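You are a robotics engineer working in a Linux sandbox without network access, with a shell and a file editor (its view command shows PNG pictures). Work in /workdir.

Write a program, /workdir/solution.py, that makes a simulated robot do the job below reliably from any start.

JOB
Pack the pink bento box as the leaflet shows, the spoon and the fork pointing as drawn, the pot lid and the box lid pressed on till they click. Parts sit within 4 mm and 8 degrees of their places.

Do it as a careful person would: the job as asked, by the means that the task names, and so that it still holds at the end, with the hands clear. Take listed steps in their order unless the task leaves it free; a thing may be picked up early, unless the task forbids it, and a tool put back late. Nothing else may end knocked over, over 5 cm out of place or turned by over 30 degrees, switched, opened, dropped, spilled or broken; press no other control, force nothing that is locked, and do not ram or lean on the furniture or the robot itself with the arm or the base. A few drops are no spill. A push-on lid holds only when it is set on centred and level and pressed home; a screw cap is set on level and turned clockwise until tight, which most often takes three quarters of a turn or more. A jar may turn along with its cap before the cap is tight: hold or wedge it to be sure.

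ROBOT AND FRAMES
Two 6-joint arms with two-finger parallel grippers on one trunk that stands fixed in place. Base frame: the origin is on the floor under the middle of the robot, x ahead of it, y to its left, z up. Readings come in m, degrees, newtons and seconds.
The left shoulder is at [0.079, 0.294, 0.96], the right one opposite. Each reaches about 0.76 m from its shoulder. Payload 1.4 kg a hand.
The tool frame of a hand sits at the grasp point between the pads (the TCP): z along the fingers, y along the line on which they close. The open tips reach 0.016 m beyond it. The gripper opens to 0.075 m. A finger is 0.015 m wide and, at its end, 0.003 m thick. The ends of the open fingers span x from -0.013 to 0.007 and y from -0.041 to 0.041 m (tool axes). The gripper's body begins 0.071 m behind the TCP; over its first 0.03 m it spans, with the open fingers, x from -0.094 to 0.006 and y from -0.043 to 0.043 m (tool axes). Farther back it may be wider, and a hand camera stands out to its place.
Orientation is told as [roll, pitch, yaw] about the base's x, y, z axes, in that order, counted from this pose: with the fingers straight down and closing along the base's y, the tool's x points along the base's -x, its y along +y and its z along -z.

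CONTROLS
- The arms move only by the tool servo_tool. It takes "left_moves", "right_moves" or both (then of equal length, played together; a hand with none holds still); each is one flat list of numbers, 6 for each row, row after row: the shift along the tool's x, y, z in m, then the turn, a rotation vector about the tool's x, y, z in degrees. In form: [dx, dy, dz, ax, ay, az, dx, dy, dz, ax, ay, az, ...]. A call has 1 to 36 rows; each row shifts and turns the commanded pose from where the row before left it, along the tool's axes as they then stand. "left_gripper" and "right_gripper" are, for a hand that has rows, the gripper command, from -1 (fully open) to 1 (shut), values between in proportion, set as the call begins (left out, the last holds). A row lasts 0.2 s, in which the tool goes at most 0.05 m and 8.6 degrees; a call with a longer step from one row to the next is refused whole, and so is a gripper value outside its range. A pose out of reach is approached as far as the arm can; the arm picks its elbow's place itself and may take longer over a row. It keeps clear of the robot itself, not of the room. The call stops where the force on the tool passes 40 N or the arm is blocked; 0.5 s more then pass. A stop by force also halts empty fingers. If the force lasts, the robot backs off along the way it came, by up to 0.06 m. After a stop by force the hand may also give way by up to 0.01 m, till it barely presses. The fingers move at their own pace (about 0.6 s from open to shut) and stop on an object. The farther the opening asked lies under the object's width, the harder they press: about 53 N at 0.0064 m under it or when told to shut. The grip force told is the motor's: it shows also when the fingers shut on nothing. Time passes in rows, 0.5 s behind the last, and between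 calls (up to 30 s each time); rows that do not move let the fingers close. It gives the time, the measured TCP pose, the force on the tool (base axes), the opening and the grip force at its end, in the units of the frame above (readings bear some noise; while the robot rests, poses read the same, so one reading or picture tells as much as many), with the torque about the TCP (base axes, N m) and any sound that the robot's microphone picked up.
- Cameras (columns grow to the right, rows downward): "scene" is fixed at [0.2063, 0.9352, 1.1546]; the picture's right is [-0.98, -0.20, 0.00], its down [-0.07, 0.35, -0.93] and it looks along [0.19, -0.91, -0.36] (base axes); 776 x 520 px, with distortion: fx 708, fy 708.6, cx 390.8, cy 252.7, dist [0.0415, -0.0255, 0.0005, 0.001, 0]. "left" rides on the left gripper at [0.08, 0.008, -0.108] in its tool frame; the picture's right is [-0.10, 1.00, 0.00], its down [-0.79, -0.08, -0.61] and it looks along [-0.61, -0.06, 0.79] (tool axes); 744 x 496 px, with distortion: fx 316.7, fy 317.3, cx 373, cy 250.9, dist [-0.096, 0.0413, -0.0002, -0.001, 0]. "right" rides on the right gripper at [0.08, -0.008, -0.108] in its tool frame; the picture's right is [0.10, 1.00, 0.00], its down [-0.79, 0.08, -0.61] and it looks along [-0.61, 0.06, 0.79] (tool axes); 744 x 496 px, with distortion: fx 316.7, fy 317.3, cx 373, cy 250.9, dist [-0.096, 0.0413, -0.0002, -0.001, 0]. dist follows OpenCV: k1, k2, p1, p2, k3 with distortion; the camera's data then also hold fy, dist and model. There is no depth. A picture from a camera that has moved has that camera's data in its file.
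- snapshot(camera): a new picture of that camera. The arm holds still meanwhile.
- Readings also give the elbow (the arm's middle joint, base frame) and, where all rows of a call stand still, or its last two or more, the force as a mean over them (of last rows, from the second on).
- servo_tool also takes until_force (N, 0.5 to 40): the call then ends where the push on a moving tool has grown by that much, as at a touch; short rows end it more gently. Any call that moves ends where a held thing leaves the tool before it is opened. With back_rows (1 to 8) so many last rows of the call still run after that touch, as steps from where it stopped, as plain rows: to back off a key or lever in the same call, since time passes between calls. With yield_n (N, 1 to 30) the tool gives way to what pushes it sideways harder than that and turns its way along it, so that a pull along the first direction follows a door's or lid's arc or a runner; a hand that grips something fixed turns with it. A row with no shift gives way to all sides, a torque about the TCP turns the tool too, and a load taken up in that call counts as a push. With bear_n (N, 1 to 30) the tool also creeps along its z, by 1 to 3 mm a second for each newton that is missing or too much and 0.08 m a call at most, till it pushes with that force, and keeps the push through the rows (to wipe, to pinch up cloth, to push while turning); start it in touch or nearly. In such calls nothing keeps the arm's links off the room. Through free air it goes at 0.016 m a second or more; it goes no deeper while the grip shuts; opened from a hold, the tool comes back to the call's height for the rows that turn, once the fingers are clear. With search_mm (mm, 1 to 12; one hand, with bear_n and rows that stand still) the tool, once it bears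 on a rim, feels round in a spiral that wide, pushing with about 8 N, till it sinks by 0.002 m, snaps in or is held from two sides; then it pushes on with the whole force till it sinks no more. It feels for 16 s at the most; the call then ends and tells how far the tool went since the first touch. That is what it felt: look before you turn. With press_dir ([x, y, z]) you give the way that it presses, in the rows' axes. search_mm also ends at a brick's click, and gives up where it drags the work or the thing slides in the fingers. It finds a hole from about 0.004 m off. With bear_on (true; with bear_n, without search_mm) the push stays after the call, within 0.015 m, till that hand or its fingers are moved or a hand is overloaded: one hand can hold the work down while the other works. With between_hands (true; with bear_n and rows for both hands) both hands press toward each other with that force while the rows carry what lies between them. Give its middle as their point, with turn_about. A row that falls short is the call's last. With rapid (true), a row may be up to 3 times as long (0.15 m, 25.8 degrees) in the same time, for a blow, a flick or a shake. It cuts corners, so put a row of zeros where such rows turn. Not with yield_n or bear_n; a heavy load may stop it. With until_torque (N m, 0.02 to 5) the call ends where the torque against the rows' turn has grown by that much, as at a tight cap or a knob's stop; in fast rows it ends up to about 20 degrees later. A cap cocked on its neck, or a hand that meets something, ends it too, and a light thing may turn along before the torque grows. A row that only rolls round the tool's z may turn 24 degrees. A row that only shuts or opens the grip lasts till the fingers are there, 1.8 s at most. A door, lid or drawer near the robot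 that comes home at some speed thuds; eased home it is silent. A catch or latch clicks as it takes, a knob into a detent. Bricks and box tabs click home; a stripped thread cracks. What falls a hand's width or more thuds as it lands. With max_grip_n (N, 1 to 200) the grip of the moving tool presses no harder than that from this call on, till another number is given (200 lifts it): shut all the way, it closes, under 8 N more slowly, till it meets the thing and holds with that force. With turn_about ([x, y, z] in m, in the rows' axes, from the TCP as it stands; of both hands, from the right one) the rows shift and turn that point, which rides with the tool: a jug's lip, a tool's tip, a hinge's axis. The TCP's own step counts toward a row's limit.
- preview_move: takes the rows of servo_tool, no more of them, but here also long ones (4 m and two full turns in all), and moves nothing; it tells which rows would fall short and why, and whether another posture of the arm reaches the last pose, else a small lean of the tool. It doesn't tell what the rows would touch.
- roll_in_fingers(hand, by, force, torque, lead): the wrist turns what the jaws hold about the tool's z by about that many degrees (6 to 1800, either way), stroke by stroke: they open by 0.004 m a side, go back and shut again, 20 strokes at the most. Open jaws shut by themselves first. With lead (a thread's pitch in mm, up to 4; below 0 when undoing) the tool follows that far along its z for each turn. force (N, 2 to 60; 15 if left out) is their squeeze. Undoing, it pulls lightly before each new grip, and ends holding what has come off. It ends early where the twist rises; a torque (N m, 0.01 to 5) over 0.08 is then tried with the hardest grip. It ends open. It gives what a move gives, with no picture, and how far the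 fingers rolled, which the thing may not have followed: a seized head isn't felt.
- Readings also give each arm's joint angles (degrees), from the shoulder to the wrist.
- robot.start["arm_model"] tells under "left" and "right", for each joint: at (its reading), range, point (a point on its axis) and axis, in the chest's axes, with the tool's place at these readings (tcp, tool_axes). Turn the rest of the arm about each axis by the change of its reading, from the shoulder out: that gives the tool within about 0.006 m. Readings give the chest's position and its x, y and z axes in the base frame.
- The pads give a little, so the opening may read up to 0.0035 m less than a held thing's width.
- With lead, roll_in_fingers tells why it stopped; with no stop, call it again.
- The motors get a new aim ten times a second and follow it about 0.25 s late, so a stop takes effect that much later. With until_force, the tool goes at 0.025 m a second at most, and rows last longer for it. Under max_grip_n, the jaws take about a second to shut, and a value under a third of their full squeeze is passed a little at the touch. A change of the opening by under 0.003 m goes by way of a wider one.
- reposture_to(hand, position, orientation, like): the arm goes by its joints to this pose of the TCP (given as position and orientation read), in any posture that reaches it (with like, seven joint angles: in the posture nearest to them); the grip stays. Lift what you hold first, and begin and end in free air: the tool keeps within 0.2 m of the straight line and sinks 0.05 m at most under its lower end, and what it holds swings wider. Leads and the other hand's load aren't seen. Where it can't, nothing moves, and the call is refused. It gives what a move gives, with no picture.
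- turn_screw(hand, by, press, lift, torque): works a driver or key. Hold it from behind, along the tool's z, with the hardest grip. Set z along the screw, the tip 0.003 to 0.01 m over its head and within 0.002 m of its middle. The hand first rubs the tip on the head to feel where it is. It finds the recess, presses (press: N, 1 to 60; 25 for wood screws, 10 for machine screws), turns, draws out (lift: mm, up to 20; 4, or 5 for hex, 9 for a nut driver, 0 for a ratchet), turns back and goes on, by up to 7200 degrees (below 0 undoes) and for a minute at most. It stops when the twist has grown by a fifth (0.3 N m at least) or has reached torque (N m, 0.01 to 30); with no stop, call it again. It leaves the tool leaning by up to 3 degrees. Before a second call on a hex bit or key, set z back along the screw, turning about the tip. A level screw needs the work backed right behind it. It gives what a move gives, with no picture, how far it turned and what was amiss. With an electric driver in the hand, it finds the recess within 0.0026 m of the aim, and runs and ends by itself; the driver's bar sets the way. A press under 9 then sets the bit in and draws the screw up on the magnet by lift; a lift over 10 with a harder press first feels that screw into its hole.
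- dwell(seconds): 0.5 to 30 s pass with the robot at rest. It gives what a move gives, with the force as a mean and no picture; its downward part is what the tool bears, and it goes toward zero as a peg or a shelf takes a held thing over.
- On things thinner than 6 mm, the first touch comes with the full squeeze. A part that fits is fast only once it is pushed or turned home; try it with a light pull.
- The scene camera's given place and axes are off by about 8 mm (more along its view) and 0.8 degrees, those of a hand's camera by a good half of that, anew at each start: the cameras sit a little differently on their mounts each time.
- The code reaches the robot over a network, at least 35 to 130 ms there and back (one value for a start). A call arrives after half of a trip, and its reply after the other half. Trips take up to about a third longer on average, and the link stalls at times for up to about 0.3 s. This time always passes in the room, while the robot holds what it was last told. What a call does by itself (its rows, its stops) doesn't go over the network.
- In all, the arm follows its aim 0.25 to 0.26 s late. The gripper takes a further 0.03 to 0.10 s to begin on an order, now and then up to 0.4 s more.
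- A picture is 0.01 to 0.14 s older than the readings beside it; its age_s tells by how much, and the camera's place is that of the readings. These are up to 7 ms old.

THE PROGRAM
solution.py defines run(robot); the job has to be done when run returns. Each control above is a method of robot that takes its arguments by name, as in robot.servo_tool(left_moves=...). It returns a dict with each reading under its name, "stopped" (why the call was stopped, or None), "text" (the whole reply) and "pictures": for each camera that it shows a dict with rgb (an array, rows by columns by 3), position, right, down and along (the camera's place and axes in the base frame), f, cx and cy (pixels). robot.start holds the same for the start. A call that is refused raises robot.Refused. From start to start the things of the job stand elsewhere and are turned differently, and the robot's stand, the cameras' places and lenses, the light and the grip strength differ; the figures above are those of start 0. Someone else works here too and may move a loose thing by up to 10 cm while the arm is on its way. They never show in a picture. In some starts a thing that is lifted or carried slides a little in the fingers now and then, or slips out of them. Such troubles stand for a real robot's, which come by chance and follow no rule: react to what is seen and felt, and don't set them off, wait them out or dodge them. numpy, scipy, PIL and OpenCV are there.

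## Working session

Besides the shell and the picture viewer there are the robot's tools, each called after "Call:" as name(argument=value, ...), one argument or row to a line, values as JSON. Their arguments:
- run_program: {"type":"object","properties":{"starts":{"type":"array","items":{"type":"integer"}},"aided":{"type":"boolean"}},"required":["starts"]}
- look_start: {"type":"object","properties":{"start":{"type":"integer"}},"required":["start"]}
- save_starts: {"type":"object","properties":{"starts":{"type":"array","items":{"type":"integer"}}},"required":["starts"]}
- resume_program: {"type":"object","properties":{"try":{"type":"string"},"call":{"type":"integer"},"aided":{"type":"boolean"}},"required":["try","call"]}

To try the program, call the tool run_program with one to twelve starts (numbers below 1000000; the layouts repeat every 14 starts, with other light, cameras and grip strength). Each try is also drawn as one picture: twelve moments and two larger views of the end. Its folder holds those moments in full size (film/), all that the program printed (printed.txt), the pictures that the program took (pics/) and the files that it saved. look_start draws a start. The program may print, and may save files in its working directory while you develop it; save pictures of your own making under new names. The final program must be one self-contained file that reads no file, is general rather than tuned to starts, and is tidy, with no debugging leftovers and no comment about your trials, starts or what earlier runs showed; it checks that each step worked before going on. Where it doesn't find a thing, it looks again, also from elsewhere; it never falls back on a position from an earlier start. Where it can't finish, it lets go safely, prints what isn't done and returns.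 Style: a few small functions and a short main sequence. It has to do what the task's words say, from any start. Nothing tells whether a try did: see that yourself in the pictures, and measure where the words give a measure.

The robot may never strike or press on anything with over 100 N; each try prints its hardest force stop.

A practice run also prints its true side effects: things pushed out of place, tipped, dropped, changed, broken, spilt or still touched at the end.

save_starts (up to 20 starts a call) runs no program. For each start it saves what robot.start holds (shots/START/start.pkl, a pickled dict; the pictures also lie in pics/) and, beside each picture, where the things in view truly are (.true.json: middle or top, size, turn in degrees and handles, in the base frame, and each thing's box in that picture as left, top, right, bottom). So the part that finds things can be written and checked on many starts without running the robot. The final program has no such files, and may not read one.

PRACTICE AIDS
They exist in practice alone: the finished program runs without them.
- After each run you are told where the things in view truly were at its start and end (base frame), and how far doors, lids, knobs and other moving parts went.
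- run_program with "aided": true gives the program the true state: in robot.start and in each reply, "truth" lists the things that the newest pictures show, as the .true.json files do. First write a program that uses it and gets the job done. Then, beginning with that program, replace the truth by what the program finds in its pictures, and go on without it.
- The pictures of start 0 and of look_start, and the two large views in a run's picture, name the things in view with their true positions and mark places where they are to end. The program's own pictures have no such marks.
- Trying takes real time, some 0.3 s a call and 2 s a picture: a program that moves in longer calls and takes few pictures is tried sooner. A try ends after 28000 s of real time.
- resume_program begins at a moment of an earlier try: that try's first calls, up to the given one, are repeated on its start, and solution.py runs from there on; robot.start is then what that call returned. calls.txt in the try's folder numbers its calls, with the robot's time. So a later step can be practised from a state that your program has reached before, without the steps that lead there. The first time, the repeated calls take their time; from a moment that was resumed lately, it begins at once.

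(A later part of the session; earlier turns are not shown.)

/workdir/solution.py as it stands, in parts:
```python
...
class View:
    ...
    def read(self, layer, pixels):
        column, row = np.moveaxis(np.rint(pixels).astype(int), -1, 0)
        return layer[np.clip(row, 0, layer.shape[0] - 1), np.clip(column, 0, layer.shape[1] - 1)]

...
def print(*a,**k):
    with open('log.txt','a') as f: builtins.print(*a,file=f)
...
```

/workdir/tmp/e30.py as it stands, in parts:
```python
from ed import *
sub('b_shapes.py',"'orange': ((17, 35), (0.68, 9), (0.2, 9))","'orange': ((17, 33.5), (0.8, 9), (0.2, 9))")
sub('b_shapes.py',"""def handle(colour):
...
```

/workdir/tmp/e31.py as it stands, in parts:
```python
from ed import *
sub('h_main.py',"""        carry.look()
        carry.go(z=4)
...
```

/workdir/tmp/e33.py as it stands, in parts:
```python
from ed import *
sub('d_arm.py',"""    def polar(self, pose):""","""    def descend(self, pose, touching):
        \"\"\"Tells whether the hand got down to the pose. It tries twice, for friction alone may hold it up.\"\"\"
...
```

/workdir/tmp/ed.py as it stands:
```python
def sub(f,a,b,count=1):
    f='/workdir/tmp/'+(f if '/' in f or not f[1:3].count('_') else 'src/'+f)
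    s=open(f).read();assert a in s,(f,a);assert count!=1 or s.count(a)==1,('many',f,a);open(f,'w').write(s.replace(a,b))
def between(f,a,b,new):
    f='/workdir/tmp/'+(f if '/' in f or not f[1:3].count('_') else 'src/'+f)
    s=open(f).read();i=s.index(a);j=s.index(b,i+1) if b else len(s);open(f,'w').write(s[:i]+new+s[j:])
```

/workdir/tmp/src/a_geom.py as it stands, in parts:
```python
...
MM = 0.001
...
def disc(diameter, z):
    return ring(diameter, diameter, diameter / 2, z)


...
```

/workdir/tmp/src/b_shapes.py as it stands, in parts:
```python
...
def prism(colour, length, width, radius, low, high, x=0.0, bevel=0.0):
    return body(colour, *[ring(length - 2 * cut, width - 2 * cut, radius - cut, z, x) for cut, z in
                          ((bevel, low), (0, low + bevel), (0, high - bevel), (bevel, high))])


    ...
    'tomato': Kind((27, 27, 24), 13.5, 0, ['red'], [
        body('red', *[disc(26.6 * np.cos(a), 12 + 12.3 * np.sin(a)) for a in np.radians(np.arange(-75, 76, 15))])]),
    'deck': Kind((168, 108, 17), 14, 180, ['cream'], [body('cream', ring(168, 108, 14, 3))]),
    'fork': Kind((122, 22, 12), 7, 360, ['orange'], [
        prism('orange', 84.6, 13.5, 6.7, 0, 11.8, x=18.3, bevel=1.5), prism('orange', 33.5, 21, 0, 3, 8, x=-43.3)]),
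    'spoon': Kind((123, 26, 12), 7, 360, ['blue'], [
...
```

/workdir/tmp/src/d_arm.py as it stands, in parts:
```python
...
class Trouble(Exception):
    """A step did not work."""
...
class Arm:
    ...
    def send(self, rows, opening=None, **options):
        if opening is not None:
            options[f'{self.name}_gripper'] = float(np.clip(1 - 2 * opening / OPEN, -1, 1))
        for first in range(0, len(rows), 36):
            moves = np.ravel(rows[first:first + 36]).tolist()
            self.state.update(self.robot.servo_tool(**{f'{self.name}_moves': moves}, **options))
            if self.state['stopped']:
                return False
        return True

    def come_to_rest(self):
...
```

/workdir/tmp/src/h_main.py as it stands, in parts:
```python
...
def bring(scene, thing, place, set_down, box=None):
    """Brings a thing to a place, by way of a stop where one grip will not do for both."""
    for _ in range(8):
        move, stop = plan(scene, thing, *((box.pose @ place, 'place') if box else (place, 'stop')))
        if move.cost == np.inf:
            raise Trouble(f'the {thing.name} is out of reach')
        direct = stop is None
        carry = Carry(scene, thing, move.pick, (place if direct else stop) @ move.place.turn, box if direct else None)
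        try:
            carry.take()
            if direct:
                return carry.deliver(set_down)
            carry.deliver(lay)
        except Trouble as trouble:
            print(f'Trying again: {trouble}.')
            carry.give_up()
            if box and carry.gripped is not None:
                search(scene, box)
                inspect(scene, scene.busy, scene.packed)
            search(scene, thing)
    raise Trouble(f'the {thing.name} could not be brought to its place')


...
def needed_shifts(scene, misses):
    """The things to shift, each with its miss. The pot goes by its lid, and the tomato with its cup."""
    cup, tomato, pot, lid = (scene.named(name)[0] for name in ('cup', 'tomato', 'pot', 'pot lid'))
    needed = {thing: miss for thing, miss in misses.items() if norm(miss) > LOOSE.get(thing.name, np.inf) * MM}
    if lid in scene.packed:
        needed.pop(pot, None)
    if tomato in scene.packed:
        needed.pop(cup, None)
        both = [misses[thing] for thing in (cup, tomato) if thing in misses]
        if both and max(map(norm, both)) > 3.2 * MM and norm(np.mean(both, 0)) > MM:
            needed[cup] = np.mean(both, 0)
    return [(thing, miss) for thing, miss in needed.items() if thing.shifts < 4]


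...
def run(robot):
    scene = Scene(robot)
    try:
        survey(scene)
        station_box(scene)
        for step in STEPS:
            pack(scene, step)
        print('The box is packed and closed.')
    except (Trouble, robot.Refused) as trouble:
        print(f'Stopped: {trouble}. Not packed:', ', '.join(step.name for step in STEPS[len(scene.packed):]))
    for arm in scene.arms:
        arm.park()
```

```bash
cd /workdir/tmp; python - <<'E'
from ed import *
sub('b_shapes.py',"0, 11.8, x=18.3, bevel=1.5), prism('orange', 33.5, 21, 0, 3, 8, x=-43.3)","0, 11.8, x=19.5, bevel=1.5), prism('orange', 33.5, 21, 0, 3, 8, x=-42.1)")
sub('b_shapes.py',"disc(26.6 * np.cos(a), 12 + 12.3 * np.sin(a))","disc(27 * np.cos(a), 12 + 12.45 * np.sin(a))")
sub('h_main.py',"> 3.2 * MM and","> 3 * MM and")
E
awk "/STOCK/,/== step 1 /" ../runs/031_start64/log.txt | grep -v -E "go z|goT z45" | cut -c1-190 | head -90
```

```text
STOCK 18 leaflet ?, long divider 316/-33
== surveyed call 31 t=47 cpu=53
  plan tomato left 0.1 [ 374.   87.  770. -100.   20.    0.] b95 -> 0.0 [416. 250. 774.   0.  20.   0.] b108 
   [34] fit tomato 0.97/1.00 moved [2.0 -1.1 4.1 -0.0 0.0 0.2] true [1.6 3.3 4.1 -0.0 0.0 0.0] tilt 0
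   [38] fit tomato 0.85/1.00 moved [-0.3 -0.7 -1.5 -0.0 0.0 0.0] true [1.3 2.6 2.6 -0.1 0.0 0.0] tilt 0
   [41] gripped w 25.2 slid [0.0 0.0 -0.6 0.0 0.1 0.0]
   [45] look 0.54,0.57,0.56/0.88 [0.0 0.4 0.1 -0.0 0.0 -0.0] true [-0.6 2.1 1.4 -0.3 0.2 0.0] tilt 0 off [-0.6 -3.9 32.4 -0.3 0.2 -0.7] F [-1.4 0.1 0.5] w 25.2
   [49] look 0.48,0.52,0.48/0.88 [-0.4 -0.0 0.5 0.0 -0.1 0.0] true [0.1 1.6 1.6 0.0 -0.1 0.0] tilt 1 off [1.1 0.6 24.6 0.1 -0.1 0.2] F [0.2 -0.5 1.1] w 25.2
   [53] goT z2.0 off [-0.5 0.3 2.0 -0.1 0.3 0.3] F [1.1 0.6 0.2] w 25.2
  plan box right 0.2 [382.  38. 806.  -1.  20.   0.] b67 -> 0.1 [314.  11. 806.  90.  20.   0.] b91 
   [60] fit box 0.31/0.64 moved [-15.2 -5.3 0.2 -0.0 -0.1 -0.2] true [2.0 64.9 0.2 -0.0 -0.1 0.1] tilt 0
   [60] fit box 0.93/0.93 moved [-0.0 -1.0 -0.6 0.1 0.2 -1.3] true [1.5 -0.9 -0.6 0.1 0.2 -0.3] tilt 0
   [60] fit box 0.45/0.90 moved [13.7 -2.2 -2.1 -0.3 -0.3 -0.7] true [-43.4 -2.8 -2.1 -0.3 -0.3 0.3] tilt 0
   [60] fit box 0.47/0.93 moved [-11.8 -3.1 -1.4 -0.3 -0.3 -0.9] true [48.4 -2.2 -1.4 -0.3 -0.3 0.1] tilt 0
Trying again: the box is not where it was.
   [63] fit box 0.90/0.94 moved [-1.6 1.4 0.1 0.3 -0.2 0.3] true [-0.0 0.5 0.1 0.3 -0.2 0.0] tilt 0
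  plan box right 0.4 [452.  19. 806.  -1.  20.   0.] b51 -> 0.1 [314.  11. 806.  90.  20.   0.] b91 
   [65] fit box 0.95/0.62 moved [1.8 -0.1 -0.2 0.3 -0.1 0.1] true [1.7 0.5 -0.2 0.3 -0.1 0.1] tilt 0
   [69] fit box 0.94/0.66 moved [0.3 -1.2 -0.7 -0.3 0.2 -0.1] true [2.0 -0.7 -0.9 -0.0 0.1 -0.1] tilt 0
   [72] gripped w 2.7 slid [1.6 0.0 1.3 -0.0 0.1 -0.0]
   [76] look 0.73,0.70,0.70/0.61 [0.1 -0.1 -0.9 -0.3 -1.7 -0.0] true [0.4 -3.9 1.9 -1.0 -1.1 -0.5] tilt 2 off [-3.4 -1.1 30.9 1.0 1.1 -0.5] F [0.4 -0.3 -0.3] w 2.7
   [80] look 0.73,0.70,0.70/0.61 [0.0 -0.0 0.0 0.0 0.1 -0.0] true [-1.2 -2.9 1.3 -0.1 -0.1 -0.0] tilt 2 off [0.2 -0.1 24.3 0.1 0.1 -0.0] F [0.7 0.4 -1.6] w 2.7
   [84] goT z2.0 off [0.0 0.1 2.5 0.1 -0.1 0.0] F [-0.1 -0.2 -0.1] w 2.7
== step 0 long divider call 88 t=154 cpu=60
  plan long divider left 0.6 [309. 368. 784.  -0.  10.   0.] b123 -> 0.3 [400.  29. 788. -90.  10.   0.] b70 
   [91] fit long divider 0.01/0.59 moved [1.0 0.0 0.0 0.0 0.0 -0.0] true [-186.5 253.6 0.0 0.0 0.0 -33.1] tilt 0
   [91] fit long divider 0.00/0.76 moved [0.0 0.0 0.0 0.0 0.0 0.0] true [-157.2 162.9 0.0 0.0 0.0 -33.0] tilt 0
   [93] fit long divider 0.20/1.00 moved [0.0 1.2 -0.0 -0.2 -0.0 -0.2] true [-186.7 255.1 -0.0 -0.2 0.0 -33.4] tilt 0
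   [93] fit long divider 0.00/0.63 moved [0.0 0.0 0.0 0.0 0.0 0.0] true [156.6 -197.2 0.0 0.0 0.0 -39.0] tilt 0
   [93] fit long divider 0.18/0.62 moved [0.0 -0.4 0.0 0.0 0.0 1.0] true [-133.1 233.4 0.0 0.0 -0.0 -32.0] tilt 0
Trying again: the long divider is not where it was.
   [96] fit long divider 0.14/0.58 moved [0.0 -2.4 0.0 0.2 -0.0 -0.6] true [-188.7 252.0 0.0 0.2 -0.0 -33.7] tilt 0
   [96] fit long divider 0.00/0.60 moved [0.0 0.0 0.0 0.0 0.0 0.0] true [-98.6 319.8 0.0 0.0 0.0 21.0] tilt 0
   [101] fit long divider 0.06/0.50 moved [-5.6 4.0 0.1 -0.0 -0.0 1.9] true [-189.8 260.5 0.1 -0.0 -0.0 -31.3] tilt 0
   [101] fit long divider 0.15/0.38 moved [0.0 4.3 0.1 -0.0 -0.0 0.0] true [-320.4 239.6 0.1 -0.0 -0.0 45.0] tilt 0
   [105] fit long divider 0.25/0.58 moved [0.0 -0.3 0.0 0.1 0.0 -0.4] true [-187.5 253.8 0.0 0.1 -0.0 -33.6] tilt 0
   [105] fit long divider 0.30/1.00 moved [4.6 2.0 -0.3 0.3 -0.0 -0.1] true [-291.3 233.7 -0.3 0.2 0.1 56.9] tilt 0
   [105] fit long divider 0.12/0.87 moved [0.4 -14.7 -0.1 0.1 -0.0 4.8] true [-56.4 275.8 -0.1 0.1 -0.0 -10.2] tilt 0
   [110] fit long divider 0.09/0.85 moved [0.6 15.5 2.5 -0.1 -0.1 4.6] true [-178.4 266.7 2.5 -0.1 -0.1 -28.5] tilt 0
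   [110] fit long divider 0.22/0.93 moved [3.7 1.3 -0.1 -0.0 0.0 -0.4] true [123.1 -302.4 -0.1 0.0 0.0 -69.4] tilt 0
   [110] fit long divider 0.01/0.49 moved [0.2 8.2 0.3 -0.0 0.0 -3.1] true [-326.8 276.3 0.3 -0.0 0.0 35.9] tilt 0
  plan long divider left 0.7 [606. 240. 784.  33.  25.   0.] b39 -> 0.5 [400.  32. 788. -90.  25.   0.] b84 
   [153] fit long divider 0.62/1.00 moved [3.2 -4.0 -6.0 -0.9 -0.1 0.6] true [2.5 -3.1 -6.0 -0.9 -0.1 0.5] tilt 0
   [156] fit long divider 0.66/1.00 moved [-0.0 2.3 -0.0 0.7 0.0 -0.7] true [2.5 -0.8 -6.1 -0.3 -0.1 -0.1] tilt 0
   [160] fit long divider 0.70/1.00 moved [-0.0 -0.1 -0.0 -0.0 0.0 -0.2] true [2.5 -0.8 -6.1 -0.3 -0.1 -0.3] tilt 0
   [163] gripped w 2.0 slid [-0.8 0.0 -0.7 0.0 -0.1 0.0]
   [167] fit box 0.94/0.92 moved [1.0 5.8 0.9 0.9 -0.1 0.1] true [0.0 1.8 0.9 0.9 -0.1 0.1] tilt 0
   [167] look 0.98,0.98,0.98/0.44 [0.7 -0.3 -0.2 -0.3 0.2 -0.2] true [-1.0 -10.0 67.0] yaw 29.0 tilt 4 off [-3.3 -6.1 72.2 -0.8 1.5 28.7] F [0.4 0.7 0.6] w 2.0
   [174] fit box 0.80/0.94 moved [-1.3 -3.0 0.7 -0.0 -0.3 0.0] true [-0.2 -0.2 1.6 0.8 -0.4 0.2] tilt 0
   [174] look 0.72,0.72,0.72/0.39 [-0.7 0.0 -0.0 0.2 0.1 -0.2] true [3.0 1.0 42.0] yaw 0.0 tilt 4 off [3.1 5.5 46.3 -0.1 -0.2 -0.2] F [1.5 -2.0 0.4] w 2.0
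   [177] goT z27.0 x0.0 y5.5 off [-1.0 6.0 30.2 0.1 0.1 0.2] F [-0.8 1.0 2.1] w 2.0
   [178] goT z17.0 x-1.0 y6.0 off [-2.9 9.4 23.5 0.7 0.5 -0.3] F [0.4 0.4 2.0] w 2.0
   [179] fit box 0.77/0.90 moved [-2.3 4.1 -0.8 -0.2 -0.1 -0.3] true [0.4 -0.1 0.8 0.6 -0.6 -0.1] tilt 0
   [179] look 0.35,0.35,0.35/0.20 [-0.0 0.0 0.0 0.0 0.0 0.0] true [0.0 0.0 21.0] yaw 0.0 tilt 3 off [-0.5 5.2 24.4 0.9 0.6 0.0] F [0.4 0.4 2.0] w 2.0
Trying again: the long divider does not slip in.
   [183] fit box 0.93/0.90 moved [4.2 -0.5 0.1 0.2 0.3 0.1] true [0.6 2.3 0.9 0.8 -0.2 -0.0] tilt 0
   [183] look 0.97,0.97,0.97/0.44 [0.6 -0.0 0.0 -0.2 -0.0 -0.0] true [-6.0 -2.0 68.0] yaw 28.0 tilt 3 off [-8.2 2.3 72.5 0.3 0.2 27.9] F [-1.5 0.8 0.4] w 2.0
   [190] fit box 0.80/0.94 moved [-1.3 -3.4 0.8 -0.1 -0.2 -0.0] true [0.3 -0.0 1.7 0.7 -0.5 -0.0] tilt 0
   [190] look 0.69,0.69,0.69/0.38 [-0.3 0.0 0.0 0.1 -0.0 0.1] true [4.0 1.0 42.0] yaw 0.0 tilt 3 off [4.0 5.3 45.8 0.1 -0.0 -0.5] F [2.2 0.0 -0.5] w 2.0
   [193] goT z27.0 x1.3 y5.3 off [0.1 6.1 29.7 0.2 0.2 0.1] F [0.7 -1.0 1.7] w 2.0
   [194] goT z17.0 x0.1 y6.1 off [-2.6 8.7 24.0 0.8 0.8 0.0] F [-0.5 0.8 2.1] w 2.0
   [195] fit box 0.80/0.90 moved [-2.1 3.7 -0.9 -0.1 -0.2 -0.1] true [0.1 -0.3 0.9 0.7 -0.6 -0.1] tilt 0
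   [195] look 0.37,0.37,0.37/0.20 [0.0 -0.0 -0.0 0.0 0.0 0.0] true [0.0 0.0 22.0] yaw 0.0 tilt 3 off [-0.4 5.0 24.9 0.8 1.0 0.1] F [-0.5 0.8 2.1] w 2.0
Trying again: the long divider does not slip in.
   [199] fit box 0.94/0.89 moved [5.0 -0.9 0.1 0.1 0.4 0.2] true [1.1 1.7 1.0 0.8 -0.3 0.2] tilt 0
   [199] look 0.98,0.98,0.98/0.44 [0.4 -0.1 -0.0 -0.2 -0.0 -0.0] true [-8.0 -1.0 72.0] yaw 28.0 tilt 3 off [-10.6 2.7 74.9 0.7 0.5 27.9] F [-0.5 -0.6 1.5] w 2.0
   [206] fit box 0.80/0.94 moved [-1.6 -3.6 0.3 -0.2 -0.2 -0.2] true [-0.5 0.1 1.3 0.6 -0.5 -0.0] tilt 0
   [206] look 0.65,0.65,0.65/0.37 [-0.5 0.0 0.0 0.2 0.0 0.0] true [5.0 1.0 41.0] yaw 0.0 tilt 3 off [5.4 5.1 44.7 0.1 -0.3 0.0] F [-1.4 1.9 -0.5] w 2.0
   [209] goT z27.0 x-1.3 y5.1 off [-2.8 6.4 31.9 0.1 0.4 -0.1] F [-0.1 -0.4 1.7] w 2.0
   [210] goT z17.0 x-2.8 y6.4 off [-5.1 9.5 25.1 0.7 0.4 0.1] F [0.3 0.1 2.2] w 2.0
   [211] fit box 0.81/0.91 moved [-4.6 4.5 -0.7 0.1 -0.2 -0.1] true [-0.1 -0.4 0.6 0.7 -0.7 -0.1] tilt 0
   [211] look 0.39,0.39,0.39/0.21 [0.0 0.0 0.0 0.0 0.0 0.0] true [0.0 0.0 23.0] yaw 0.0 tilt 3 off [-0.4 5.0 25.9 0.6 0.6 0.3] F [0.3 0.1 2.2] w 2.0
Trying again: the long divider does not slip in.
   [215] fit box 0.94/0.89 moved [3.0 0.7 0.1 0.1 0.5 0.2] true [0.9 2.3 0.7 0.8 -0.2 0.0] tilt 0
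   [215] look 0.97,0.97,0.97/0.44 [0.4 -0.0 0.0 -0.2 0.0 -0.1] true [-7.0 -2.0 70.0] yaw 28.0 tilt 2 off [-9.2 1.7 73.3 0.7 0.6 27.9] F [0.5 -0.2 0.4] w 2.0
   [222] fit box 0.80/0.94 moved [-2.0 -4.5 0.4 -0.0 -0.2 -0.2] true [-0.1 -0.2 1.1 0.7 -0.5 -0.1] tilt 0
   [222] look 0.72,0.72,0.72/0.37 [-0.3 0.0 0.0 0.1 -0.0 0.1] true [5.0 1.0 43.0] yaw 0.0 tilt 3 off [4.6 5.2 45.9 -0.1 -0.1 -0.1] F [-1.8 1.7 0.2] w 2.0
   [225] goT z27.0 x2.6 y5.2 off [-1.3 9.9 37.3 1.2 1.1 -0.1] F [-1.0 1.4 5.0] w 2.0
   [226] fit box 0.83/0.93 moved [-2.8 3.9 -0.8 -0.3 -0.1 0.6] true [0.2 -1.3 0.3 0.4 -0.6 0.5] tilt 0
   [226] look 0.44,0.44,0.44/0.36 [-0.1 -0.0 0.1 0.1 -0.3 0.3] true [2.0 -0.0 36.0] yaw 0.0 tilt 2 off [1.7 6.1 38.3 1.8 1.2 -1.0] F [-1.0 1.4 5.0] w 2.0
Trying again: the long divider does not slip in.
   [230] fit box 0.93/0.91 moved [1.0 1.8 0.2 0.4 0.4 -0.3] true [1.1 2.5 0.5 0.8 -0.1 0.2] tilt 0
   [230] look 0.97,0.97,0.97/0.44 [0.5 0.0 -0.0 -0.2 0.2 -0.1] true [-2.0 -5.0 68.0] yaw 29.0 tilt 3 off [-5.0 -2.2 72.4 -0.3 0.1 28.6] F [-0.1 -0.2 0.3] w 2.0
   [237] fit box 0.86/0.94 moved [-1.6 -3.4 0.6 -0.2 -0.4 0.0] true [-0.5 0.1 1.1 0.6 -0.6 0.2] tilt 0
   [237] look 0.65,0.65,0.65/0.37 [-0.3 0.0 0.0 0.2 0.1 -0.1] true [5.0 1.0 41.0] yaw 0.0 tilt 3 off [5.0 5.1 44.4 -0.1 -0.2 0.0] F [0.2 -1.4 -0.8] w 2.0
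   [240] goT z27.0 x-2.6 y5.1 off [-9.0 11.3 37.4 1.2 1.3 -0.0] F [0.0 1.0 2.7] w 2.0
   [241] fit box 0.83/0.93 moved [-2.1 5.5 -0.8 -0.1 0.1 0.8] true [0.4 -0.4 0.3 0.5 -0.5 -0.0] tilt 0
   [241] look 0.44,0.44,0.44/0.36 [-0.2 -0.0 -0.0 -0.0 -0.3 0.2] true [-7.0 0.1 36.0] yaw -1.0 tilt 3 off [-6.8 6.1 38.4 1.6 1.3 -1.0] F [0.0 1.0 2.7] w 2.0
Trying again: the long divider does not slip in.
   [245] fit box 0.94/0.90 moved [0.5 2.2 0.4 0.2 0.4 -0.4] true [0.8 1.8 0.8 0.7 -0.2 -0.4] tilt 0
```

```bash
cd /workdir/tmp; grep -B5 -A4 "spoon was not gripped" ../runs/031_start62/log.txt | cut -c1-200; awk "/== step 9 /,/== step 10 /" ../runs/031_start64/log.txt | grep -v " go z" | sed 's/roll [^;]*; //g' | cut -c1-220; python q10.py 030 031 | cut -c1-200
```

```text
  END fork [1.0 -1.0 0.5] yaw 0.0 tilt 0
== step 12 spoon call 480 t=760 cpu=138
  plan spoon right 12.5 [ 301. -491.  763. -147.   -0.    0.] b115 -> 0.6 [ 435. -330.  767.  -45.   -0.    0.] b81 STOP
   [483] fit spoon 0.92/0.83 moved [3.1 1.3 1.0 -0.2 0.1 0.1] true [1.5 -1.5 1.0 -0.2 0.1 0.7] tilt 0
   [487] fit spoon 0.87/0.80 moved [0.6 -0.1 0.7 -0.2 0.2 0.2] true [2.2 -1.6 1.7 -0.3 0.3 0.9] tilt 0
Trying again: the spoon was not gripped.
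   [494] fit spoon 0.81/0.91 moved [-0.7 0.3 0.3 -0.1 0.1 -0.2] true [1.5 -1.4 0.3 -0.1 0.1 0.7] tilt 0
  plan spoon right 6.1 [ 303. -489.  764.    3.    5.    0.] b107 -> 0.3 [ 374. -269.  768.  -45.    5.    0.] b105 STOP
   [496] fit spoon 0.81/1.00 moved [0.3 -1.8 -0.1 0.5 0.2 -1.5] true [1.8 -3.1 -0.1 0.5 0.2 -0.8] tilt 0
   [500] fit spoon 0.84/0.97 moved [0.4 -0.4 0.4 0.1 0.2 0.1] true [2.2 -3.6 0.3 0.6 0.5 -0.7] tilt 0
== step 9 tomato call 622 t=900 cpu=140
  plan tomato left 0.0 [416. 250. 774.   0.  20.   0.] b108 -> 2.7 [356.  23. 790.   1.  19.  -0.] b90 
   [625] fit tomato 1.00/1.00 moved [-0.0 1.3 0.0 0.0 0.0 -0.2] true [2.0 1.3 0.0 0.0 0.0 0.0] tilt 0
   [629] fit tomato 0.93/1.00 moved [0.5 -0.3 -0.6 0.1 -0.0 -0.2] true [2.5 0.9 -0.6 0.1 0.0 -0.0] tilt 0
   [632] gripped w 25.3 slid [0.7 0.0 -0.1 0.0 0.2 0.0]
   [636] fit box 0.91/0.84 moved [-0.0 2.7 1.0 0.3 0.3 -0.2] true [0.5 0.6 1.2 0.5 -0.2 -0.6] tilt 0
   [636] look 0.76,0.75,0.73/0.91 [-0.8 -0.0 -3.2 0.0 -0.3 -0.0] true [-2.7 -2.0 56.0] yaw -0.0 tilt 0 off [-0.9 -1.1 56.9 0.1 -0.1 0.1] F [-0.7 0.0 0.5] w 25.3
   [640] fit box 0.90/0.78 moved [0.7 1.0 -0.1 -0.1 -0.1 -0.1] true [1.2 1.6 1.1 0.4 -0.3 -0.7] tilt 0
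   [640] look 0.52,0.53,0.51/0.91 [-0.1 0.0 -0.4 -0.0 0.1 0.0] true [-1.7 -1.0 25.0] yaw 0.0 tilt 0 off [-0.3 -1.1 25.8 0.0 -0.1 0.0] F [-0.3 0.0 0.3] w 25.3
   [644] goT z2.0 off [-0.1 -0.1 2.2 0.1 0.2 0.3] F [-0.6 1.3 1.8] w 25.3
   [645] before release true [-0.7 1.0 1.0] yaw -0.0 tilt 0 off [-0.1 -0.1 2.2 0.1 0.2 0.3] F [-0.6 1.3 1.8] w 25.3
   [651] fit box 0.87/0.93 moved [0.1 -3.7 -0.9 0.0 -0.1 -0.4] true [1.3 -1.1 0.2 0.4 -0.4 -0.1] tilt 0
   [651] INSPECT l cup 0.83/0.68 [3.9 -1.7]=[4.7 -1.7 0.0]; pot lid 0.66/1.00 [1.2 1.2]=[1.7 0.7 1.0]; tomato 0.88/1.00 [1.9 -3.0]=[1.7 -2.7 0.0]
  SHIFT cup [2.9 -2.3]
   [654] fit box 0.97/0.59 moved [0.1 -1.6 0.3 -0.8 -0.0 0.1] true [1.4 -2.8 0.5 -0.3 -0.5 -0.0] tilt 0
   [658] fit box 0.84/0.59 moved [-0.0 -0.5 -0.4 -0.1 0.1 -0.2] true [1.4 -3.3 0.1 -0.4 -0.3 -0.2] tilt 0
   [661] gripped w 43.1 slid [2.3 0.0 1.7 0.0 0.3 0.0]
   [664] goT z2.0 off [0.4 -0.9 3.5 -0.2 -0.1 -0.0] F [-2.2 -0.3 0.0] w 43.1
   [665] goT z2.0 off [-0.5 -1.1 3.7 -0.1 0.3 0.1] F [0.9 0.1 0.3] w 43.1
   [667] goT z2.0 off [-1.5 -1.6 3.8 -0.3 0.4 -0.0] F [-0.2 -0.1 2.1] w 43.1
   [668] goT z2.0 off [-1.3 -1.8 3.9 -0.4 0.4 -0.0] F [-1.0 -1.0 0.4] w 43.1
   [670] goT z2.0 off [0.2 -0.7 3.4 -0.1 -0.0 0.0] F [-0.4 -0.2 1.1] w 43.1
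   [671] before release true [3.7 -2.4 5.6] yaw 0.0 tilt 0 off [0.2 -0.7 3.4 -0.1 -0.0 0.0] F [-0.4 -0.2 1.1] w 43.1
   [677] fit box 0.78/0.94 moved [-1.2 3.0 0.7 -0.3 -0.1 -0.2] true [0.2 -0.2 0.8 -0.6 -0.5 -0.4] tilt 0
   [677] INSPECT r cup 0.69/0.85 [4.1 -1.2]=[4.7 -1.7 0.0]; pot lid 0.92/1.00 [0.2 -0.1]=[1.7 0.7 1.0]; tomato 0.92/1.00 [2.2 -1.6]=[2.7 -2.7 0.0]
  SHIFT cup [3.1 -1.4]
   [680] fit box 0.92/0.94 moved [2.2 2.2 0.2 1.4 0.0 -0.1] true [2.4 2.0 0.9 0.7 -0.5 -0.5] tilt 0
   [684] fit box 0.79/0.77 moved [-0.8 -0.3 -0.1 -0.1 0.0 0.0] true [1.6 1.7 0.8 0.6 -0.5 -0.5] tilt 0
Trying again: the hand has met something over the cup.
   [690] fit box 0.87/0.93 moved [0.6 -3.9 -0.8 -0.1 0.0 0.5] true [0.2 -1.2 -0.0 0.5 -0.4 0.0] tilt 0
   [690] INSPECT l cup 0.92/0.92 [3.6 -1.3]=[3.7 -0.7 0.0]; pot lid 0.68/1.00 [1.0 1.4]=[0.7 1.7 1.0]; tomato 0.93/1.00 [2.1 -2.7]=[1.7 -1.7 0.0]
  SHIFT cup [2.8 -2.0]
   [692] fit box 0.97/0.84 moved [0.2 0.7 0.9 -0.1 -0.0 -0.3] true [0.4 -0.5 0.9 0.4 -0.5 -0.3] tilt 0
   [696] fit box 0.89/0.67 moved [0.6 1.6 -0.3 0.0 0.2 -0.1] true [1.1 1.1 0.6 0.4 -0.3 -0.4] tilt 0
   [699] gripped w 42.1 slid [1.1 0.0 0.9 0.0 0.2 0.0]
   [702] goT z2.0 off [-1.7 1.7 1.5 0.5 0.3 -0.1] F [-0.8 0.2 -0.1] w 42.1
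   [703] goT z2.0 off [-1.4 1.0 1.8 0.3 0.2 0.0] F [-0.5 0.5 -0.4] w 42.1
   [705] goT z2.0 off [-0.5 0.6 3.1 0.2 0.1 0.0] F [-0.9 3.3 0.4] w 42.1
   [706] before release true [-1.1 1.6 5.1] yaw -0.0 tilt 0 off [-0.5 0.6 3.1 0.2 0.1 0.0] F [-0.9 3.3 0.4] w 42.1
   [712] fit box 0.87/0.94 moved [-1.0 -2.5 -0.3 0.1 -0.0 0.4] true [0.1 -1.3 0.3 0.5 -0.3 0.1] tilt 0
   [712] INSPECT l cup 0.97/1.00 [0.7 2.0]=[0.7 2.3 0.0]; pot lid 0.69/1.00 [0.9 1.4]=[0.7 1.7 1.0]; tomato 0.91/1.00 [-0.6 0.9]=[-1.3 1.3 0.0]
  END tomato [-1.3 1.3 0.0] yaw -0.0 tilt 0
  ALL [0.0 1.0 0.0] [-0.3 0.0 0.0] [1.4 -0.4 0.0] [1.4 -0.6 0.0] [-0.6 0.6 0.0] [0.4 -0.6 0.0] [0.7 1.7 0.0] [0.7 2.3 0.0] [0.7 1.7 1.0] [-1.3 1.3 0.0]
== step 10 deck call 711 t=1022 cpu=159
57 214 roll l [-13  22 -11] [2.8 -1.8]=[3.4 -1.4] -> [1.1 -1.7]=[1.9 -1.8] slid ['1.7', '2.0'] look [] [] rel [0.9 -0.8 5.4]
67 0 cup [] [] [2.0 -2.7]=[2.2 -1.5] -> [2.2 -2.3]=[2.2 -1.5] slid [] look [] [] rel []
56 439 pot lid l [-99  32  -2] [2.3 -2.2]=[1.7 -1.9 1.0] -> [-0.2 2.5]=[-0.2 2.2 1.0] slid ['0.6', '0.4'] look [] [] rel []
62 232 roll r [ 9 19  9] [1.2 3.5]=[1.4 3.4] -> [-1.6 -1.2]=[-0.6 -0.6] slid ['0.1', '0.6'] look [] [] rel [-0.6 -0.6 6.2]
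62 416 cup r [99 26  1] [-0.2 0.1]=[-0.3 -0.7] -> [0.5 -0.5]=[-0.3 -0.7] slid ['0.8', '-0.5'] look [] [] rel [-1.1 1.4 3.5]
63 407 pot lid r [98 13 -3] [-0.0 -3.2]=[0.3 -3.5 1.0] -> [1.6 -1.2]=[2.2 -1.5 1.0] slid ['1.0', '0.9'] look [] [] rel []
63 457 cup r [98 28 -3] [0.6 0.9]=[1.2 1.1] -> [0.4 0.7]=[0.2 1.1] slid ['2.0', '0.8'] look [] [] rel [1.8 -0.1 1.3]
63 477 cup l [-101   13    4] [0.4 0.7]=[0.2 1.1] -> [-1.3 1.8]=[-0.8 2.0] slid ['1.1', '2.3'] look [] [] rel [2.5 0.4 2.5]
64 607 pot lid l [-99  19   0] [2.4 -2.1]=[2.2 -2.1 1.0] -> [0.9 1.7]=[1.2 0.9 1.0] slid ['-0.7', '0.1'] look [] [] rel []
64 661 cup r [99 25  3] [3.9 -1.7]=[4.7 -1.7] -> [4.1 -1.2]=[4.7 -1.7] slid ['2.3', '1.7'] look [] [] rel [3.7 -2.4 5.6]
64 0 cup [] [] [4.1 -1.2]=[4.7 -1.7] -> [3.6 -1.3]=[3.7 -0.7] slid [] look [] [] rel []
64 699 cup l [-90   4   1] [3.6 -1.3]=[3.7 -0.7] -> [0.7 2.0]=[0.7 2.3] slid ['1.1', '0.9'] look [] [] rel [-1.1 1.6 5.1]
65 412 roll r [10 30  7] [-3.0 0.1]=[-2.1 0.5] -> [0.8 0.7]=[0.9 0.5] slid ['-2.5', '-0.5'] look [] [] rel [-0.1 0.5 4.0]
```

```bash
cd /workdir/tmp; python - <<'E'
from ed import *
sub('d_arm.py',"""            self.state.update(self.robot.servo_tool(**{f'{self.name}_moves': moves}, **options))
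""","""            try:
                self.state.update(self.robot.servo_tool(**{f'{self.name}_moves': moves}, **options))
            except self.robot.Refused as refusal:
                raise Trouble(f'a move was refused ({refusal})') from refusal
""")
sub('h_main.py',"except (Trouble, robot.Refused) as trouble:","except Trouble as trouble:")
E
cat src/b2_arm.py; cat build.py; python build.py; python - <<'E'
import ast,re
s=open('/workdir/solution.py').read();t=ast.parse(s)
names=[n.name for n in ast.walk(t) if isinstance(n,(ast.FunctionDef,ast.ClassDef))]+[x.id for n in t.body if isinstance(n,ast.Assign) for x in n.targets if isinstance(x,ast.Name)]+[a.asname or a.name for n in t.body if isinstance(n,(ast.Import,ast.ImportFrom)) for a in n.names]
print([n for n in names if len(re.findall(r'\b'+n+r'\b',s))<2]);print([c for c in re.findall(r"^    '(\w+)': \(",s,re.M) if s.count(f"'{c}'")<2]);print(max(map(len,s.split('\n'))),sum(len(l)>125 for l in s.split('\n')))
E
```

```text
# ---------------------------------------------------------------- the arms' build

SHOULDER_AHEAD, UPPER_ARM, FOREARM, WRIST_LINK = 0.02, 0.264, 0.2523, 0.0742
WRIST_IN_TOOL = np.array([-0.044, 0.0, -0.1665])
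# of the turn outward, the upper arm's rise, the elbow's bend, and the wrist's three joints
JOINT_RANGES = np.array([[-68, 120], [-26, 175], [16, 158], [-72, 99.5], [-85, 85], [-113, 113]])
STAND_FRONT, STAND_TOP = 0.17, 0.88  # the robot keeps its hands off its stand
HAND_CORNERS = np.array([(x, y * side, z) for x, y, z in ((102, 22, -125), (7, 60, -58), (-90, 50, -58)) for side in (1, -1)]) * MM
OPEN = 0.075
# Slices through one finger in tool axes and mm: z, x from and to, thickness at these two
FINGER = [(16, -5.4, 6.8, 2.5, 2.8), (-11, -29, 7, 5, 7.4), (-35, -50, 7.2, 12, 17.2), (-48, -88, 7.3, 16, 22.5),
          (-58, -88, 7.4, 27, 27)]
PALM = [((-95, 7), (-45, 45), (-100, -58)), ((-100, -15), (-32, 32), (-200, -100))]
CAMERA_BODY = frame(0.088, 0, -0.118, pitch=-37.6), ((-13, 13), (-22, 22), (-13, 13))
Posture = namedtuple('Posture', 'slack bend points axes')


def posture(base, tool):
    """At a tool pose: the degrees left to a limit, the elbow's bend, and the joints' points and axes."""
    wrist = apply(tool, WRIST_IN_TOOL)
    out = unit((wrist - base) * [1, 1, 0])
    side = np.array([-out[1], out[0], 0])
    swing = tool[:3, 2] @ side
    link = unit(tool[:3, 2] - swing * side)
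    shoulder, knuckle = base + SHOULDER_AHEAD * out, wrist - WRIST_LINK * link
    span = knuckle - shoulder
    cosine = (span @ span - UPPER_ARM ** 2 - FOREARM ** 2) / (2 * UPPER_ARM * FOREARM)
    bend = np.arccos(np.clip(cosine, -1, 1))
    rise = np.arctan2(span[2], span @ out) + np.arctan2(FOREARM * np.sin(bend), UPPER_ARM + FOREARM * np.cos(bend))
    elbow = shoulder + UPPER_ARM * (np.cos(rise) * out + np.sin(rise) * UP)
    hinge = cross(link, side)
    angles = np.degrees([np.arctan2(out[1] * np.sign(base[1]), out[0]), rise, bend, rise - bend - np.arctan2(link[2], link @ out),
                         np.arcsin(swing), np.arctan2(hinge @ tool[:3, 1], -hinge @ tool[:3, 0])])
    x, _, z = apply(tool, HAND_CORNERS).T
    slack = min(*(angles - JOINT_RANGES[:, 0]), *(JOINT_RANGES[:, 1] - angles), np.maximum(x - STAND_FRONT, z - STAND_TOP).min() / MM)
    return Posture(slack, angles[2], np.array([base, shoulder, elbow, knuckle, wrist, wrist]),
                   np.array([UP, side, side, side, hinge, tool[:3, 2]]))


def hand_parts(opening):
    """The eight corners of each convex part of a hand, in tool axes."""
    slices = [np.array([(back, 0, z), (back, thin, z), (front, 0, z), (front, thick, z)]) * MM + [0, opening / 2, 0]
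              for z, back, front, thin, thick in FINGER]
    fingers = [np.vstack(pair) * [1, side, 1] for pair in zip(slices, slices[1:]) for side in (1, -1)]
    return fingers + [apply(pose, np.array(list(product(*spans)))[[0, 2, 4, 6, 1, 3, 5, 7]] * MM)
                      for pose, spans in [*product([np.eye(4)], PALM), CAMERA_BODY]]


@cache
def hand_points(opening, shut):
    """Points along the edges of a hand's parts, and where its fingertips pass as they shut that far."""
    ends = [(0, 4), (1, 5), (2, 6), (3, 7), (0, 2), (1, 3), (4, 6), (5, 7)]
    edges = [np.linspace(part[a], part[b], 14 if i < 4 and a % 2 and a + 4 == b else 5)
             for i, part in enumerate(hand_parts(opening)) for a, b in ends]
    edges += [np.linspace(part[a], part[a + 1], 12) for part in hand_parts(opening)[-3:] for a in (2, 4, 6)]
    return np.vstack(edges + [np.linspace(tip[a], tip[a + 4], 5) for width in np.arange(shut + 3 * MM, opening, 4 * MM)
                              for tip in hand_parts(width)[:2] for a in (0, 2)])
import sys,glob
src=''.join(open(f).read() for f in sorted(glob.glob('/workdir/tmp/src/[a-h]*_*.py')))
if len(sys.argv)>1:
    src+='\n\n'+open('/workdir/tmp/harness.py').read()+''.join(open('/workdir/tmp/'+f).read() for f in sys.argv[1:])
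compile(src,'solution.py','exec');open('/workdir/solution.py','w').write(src);print(len(src.splitlines()),'lines')
1508 lines
['run']
[]
137 12
```

```bash
cd /workdir; cp solution.py tmp/final_v1.py; ls runs/031_start56 | grep -v cp_; tail -3 runs/031_start56/calls.txt
```

```text
calls.txt
film
film.png
log.pkl
log.txt
pics
printed.txt
solution.py
598 912.2 s servo_tool
599 912.3 s snapshot
600 916.2 s servo_tool
```

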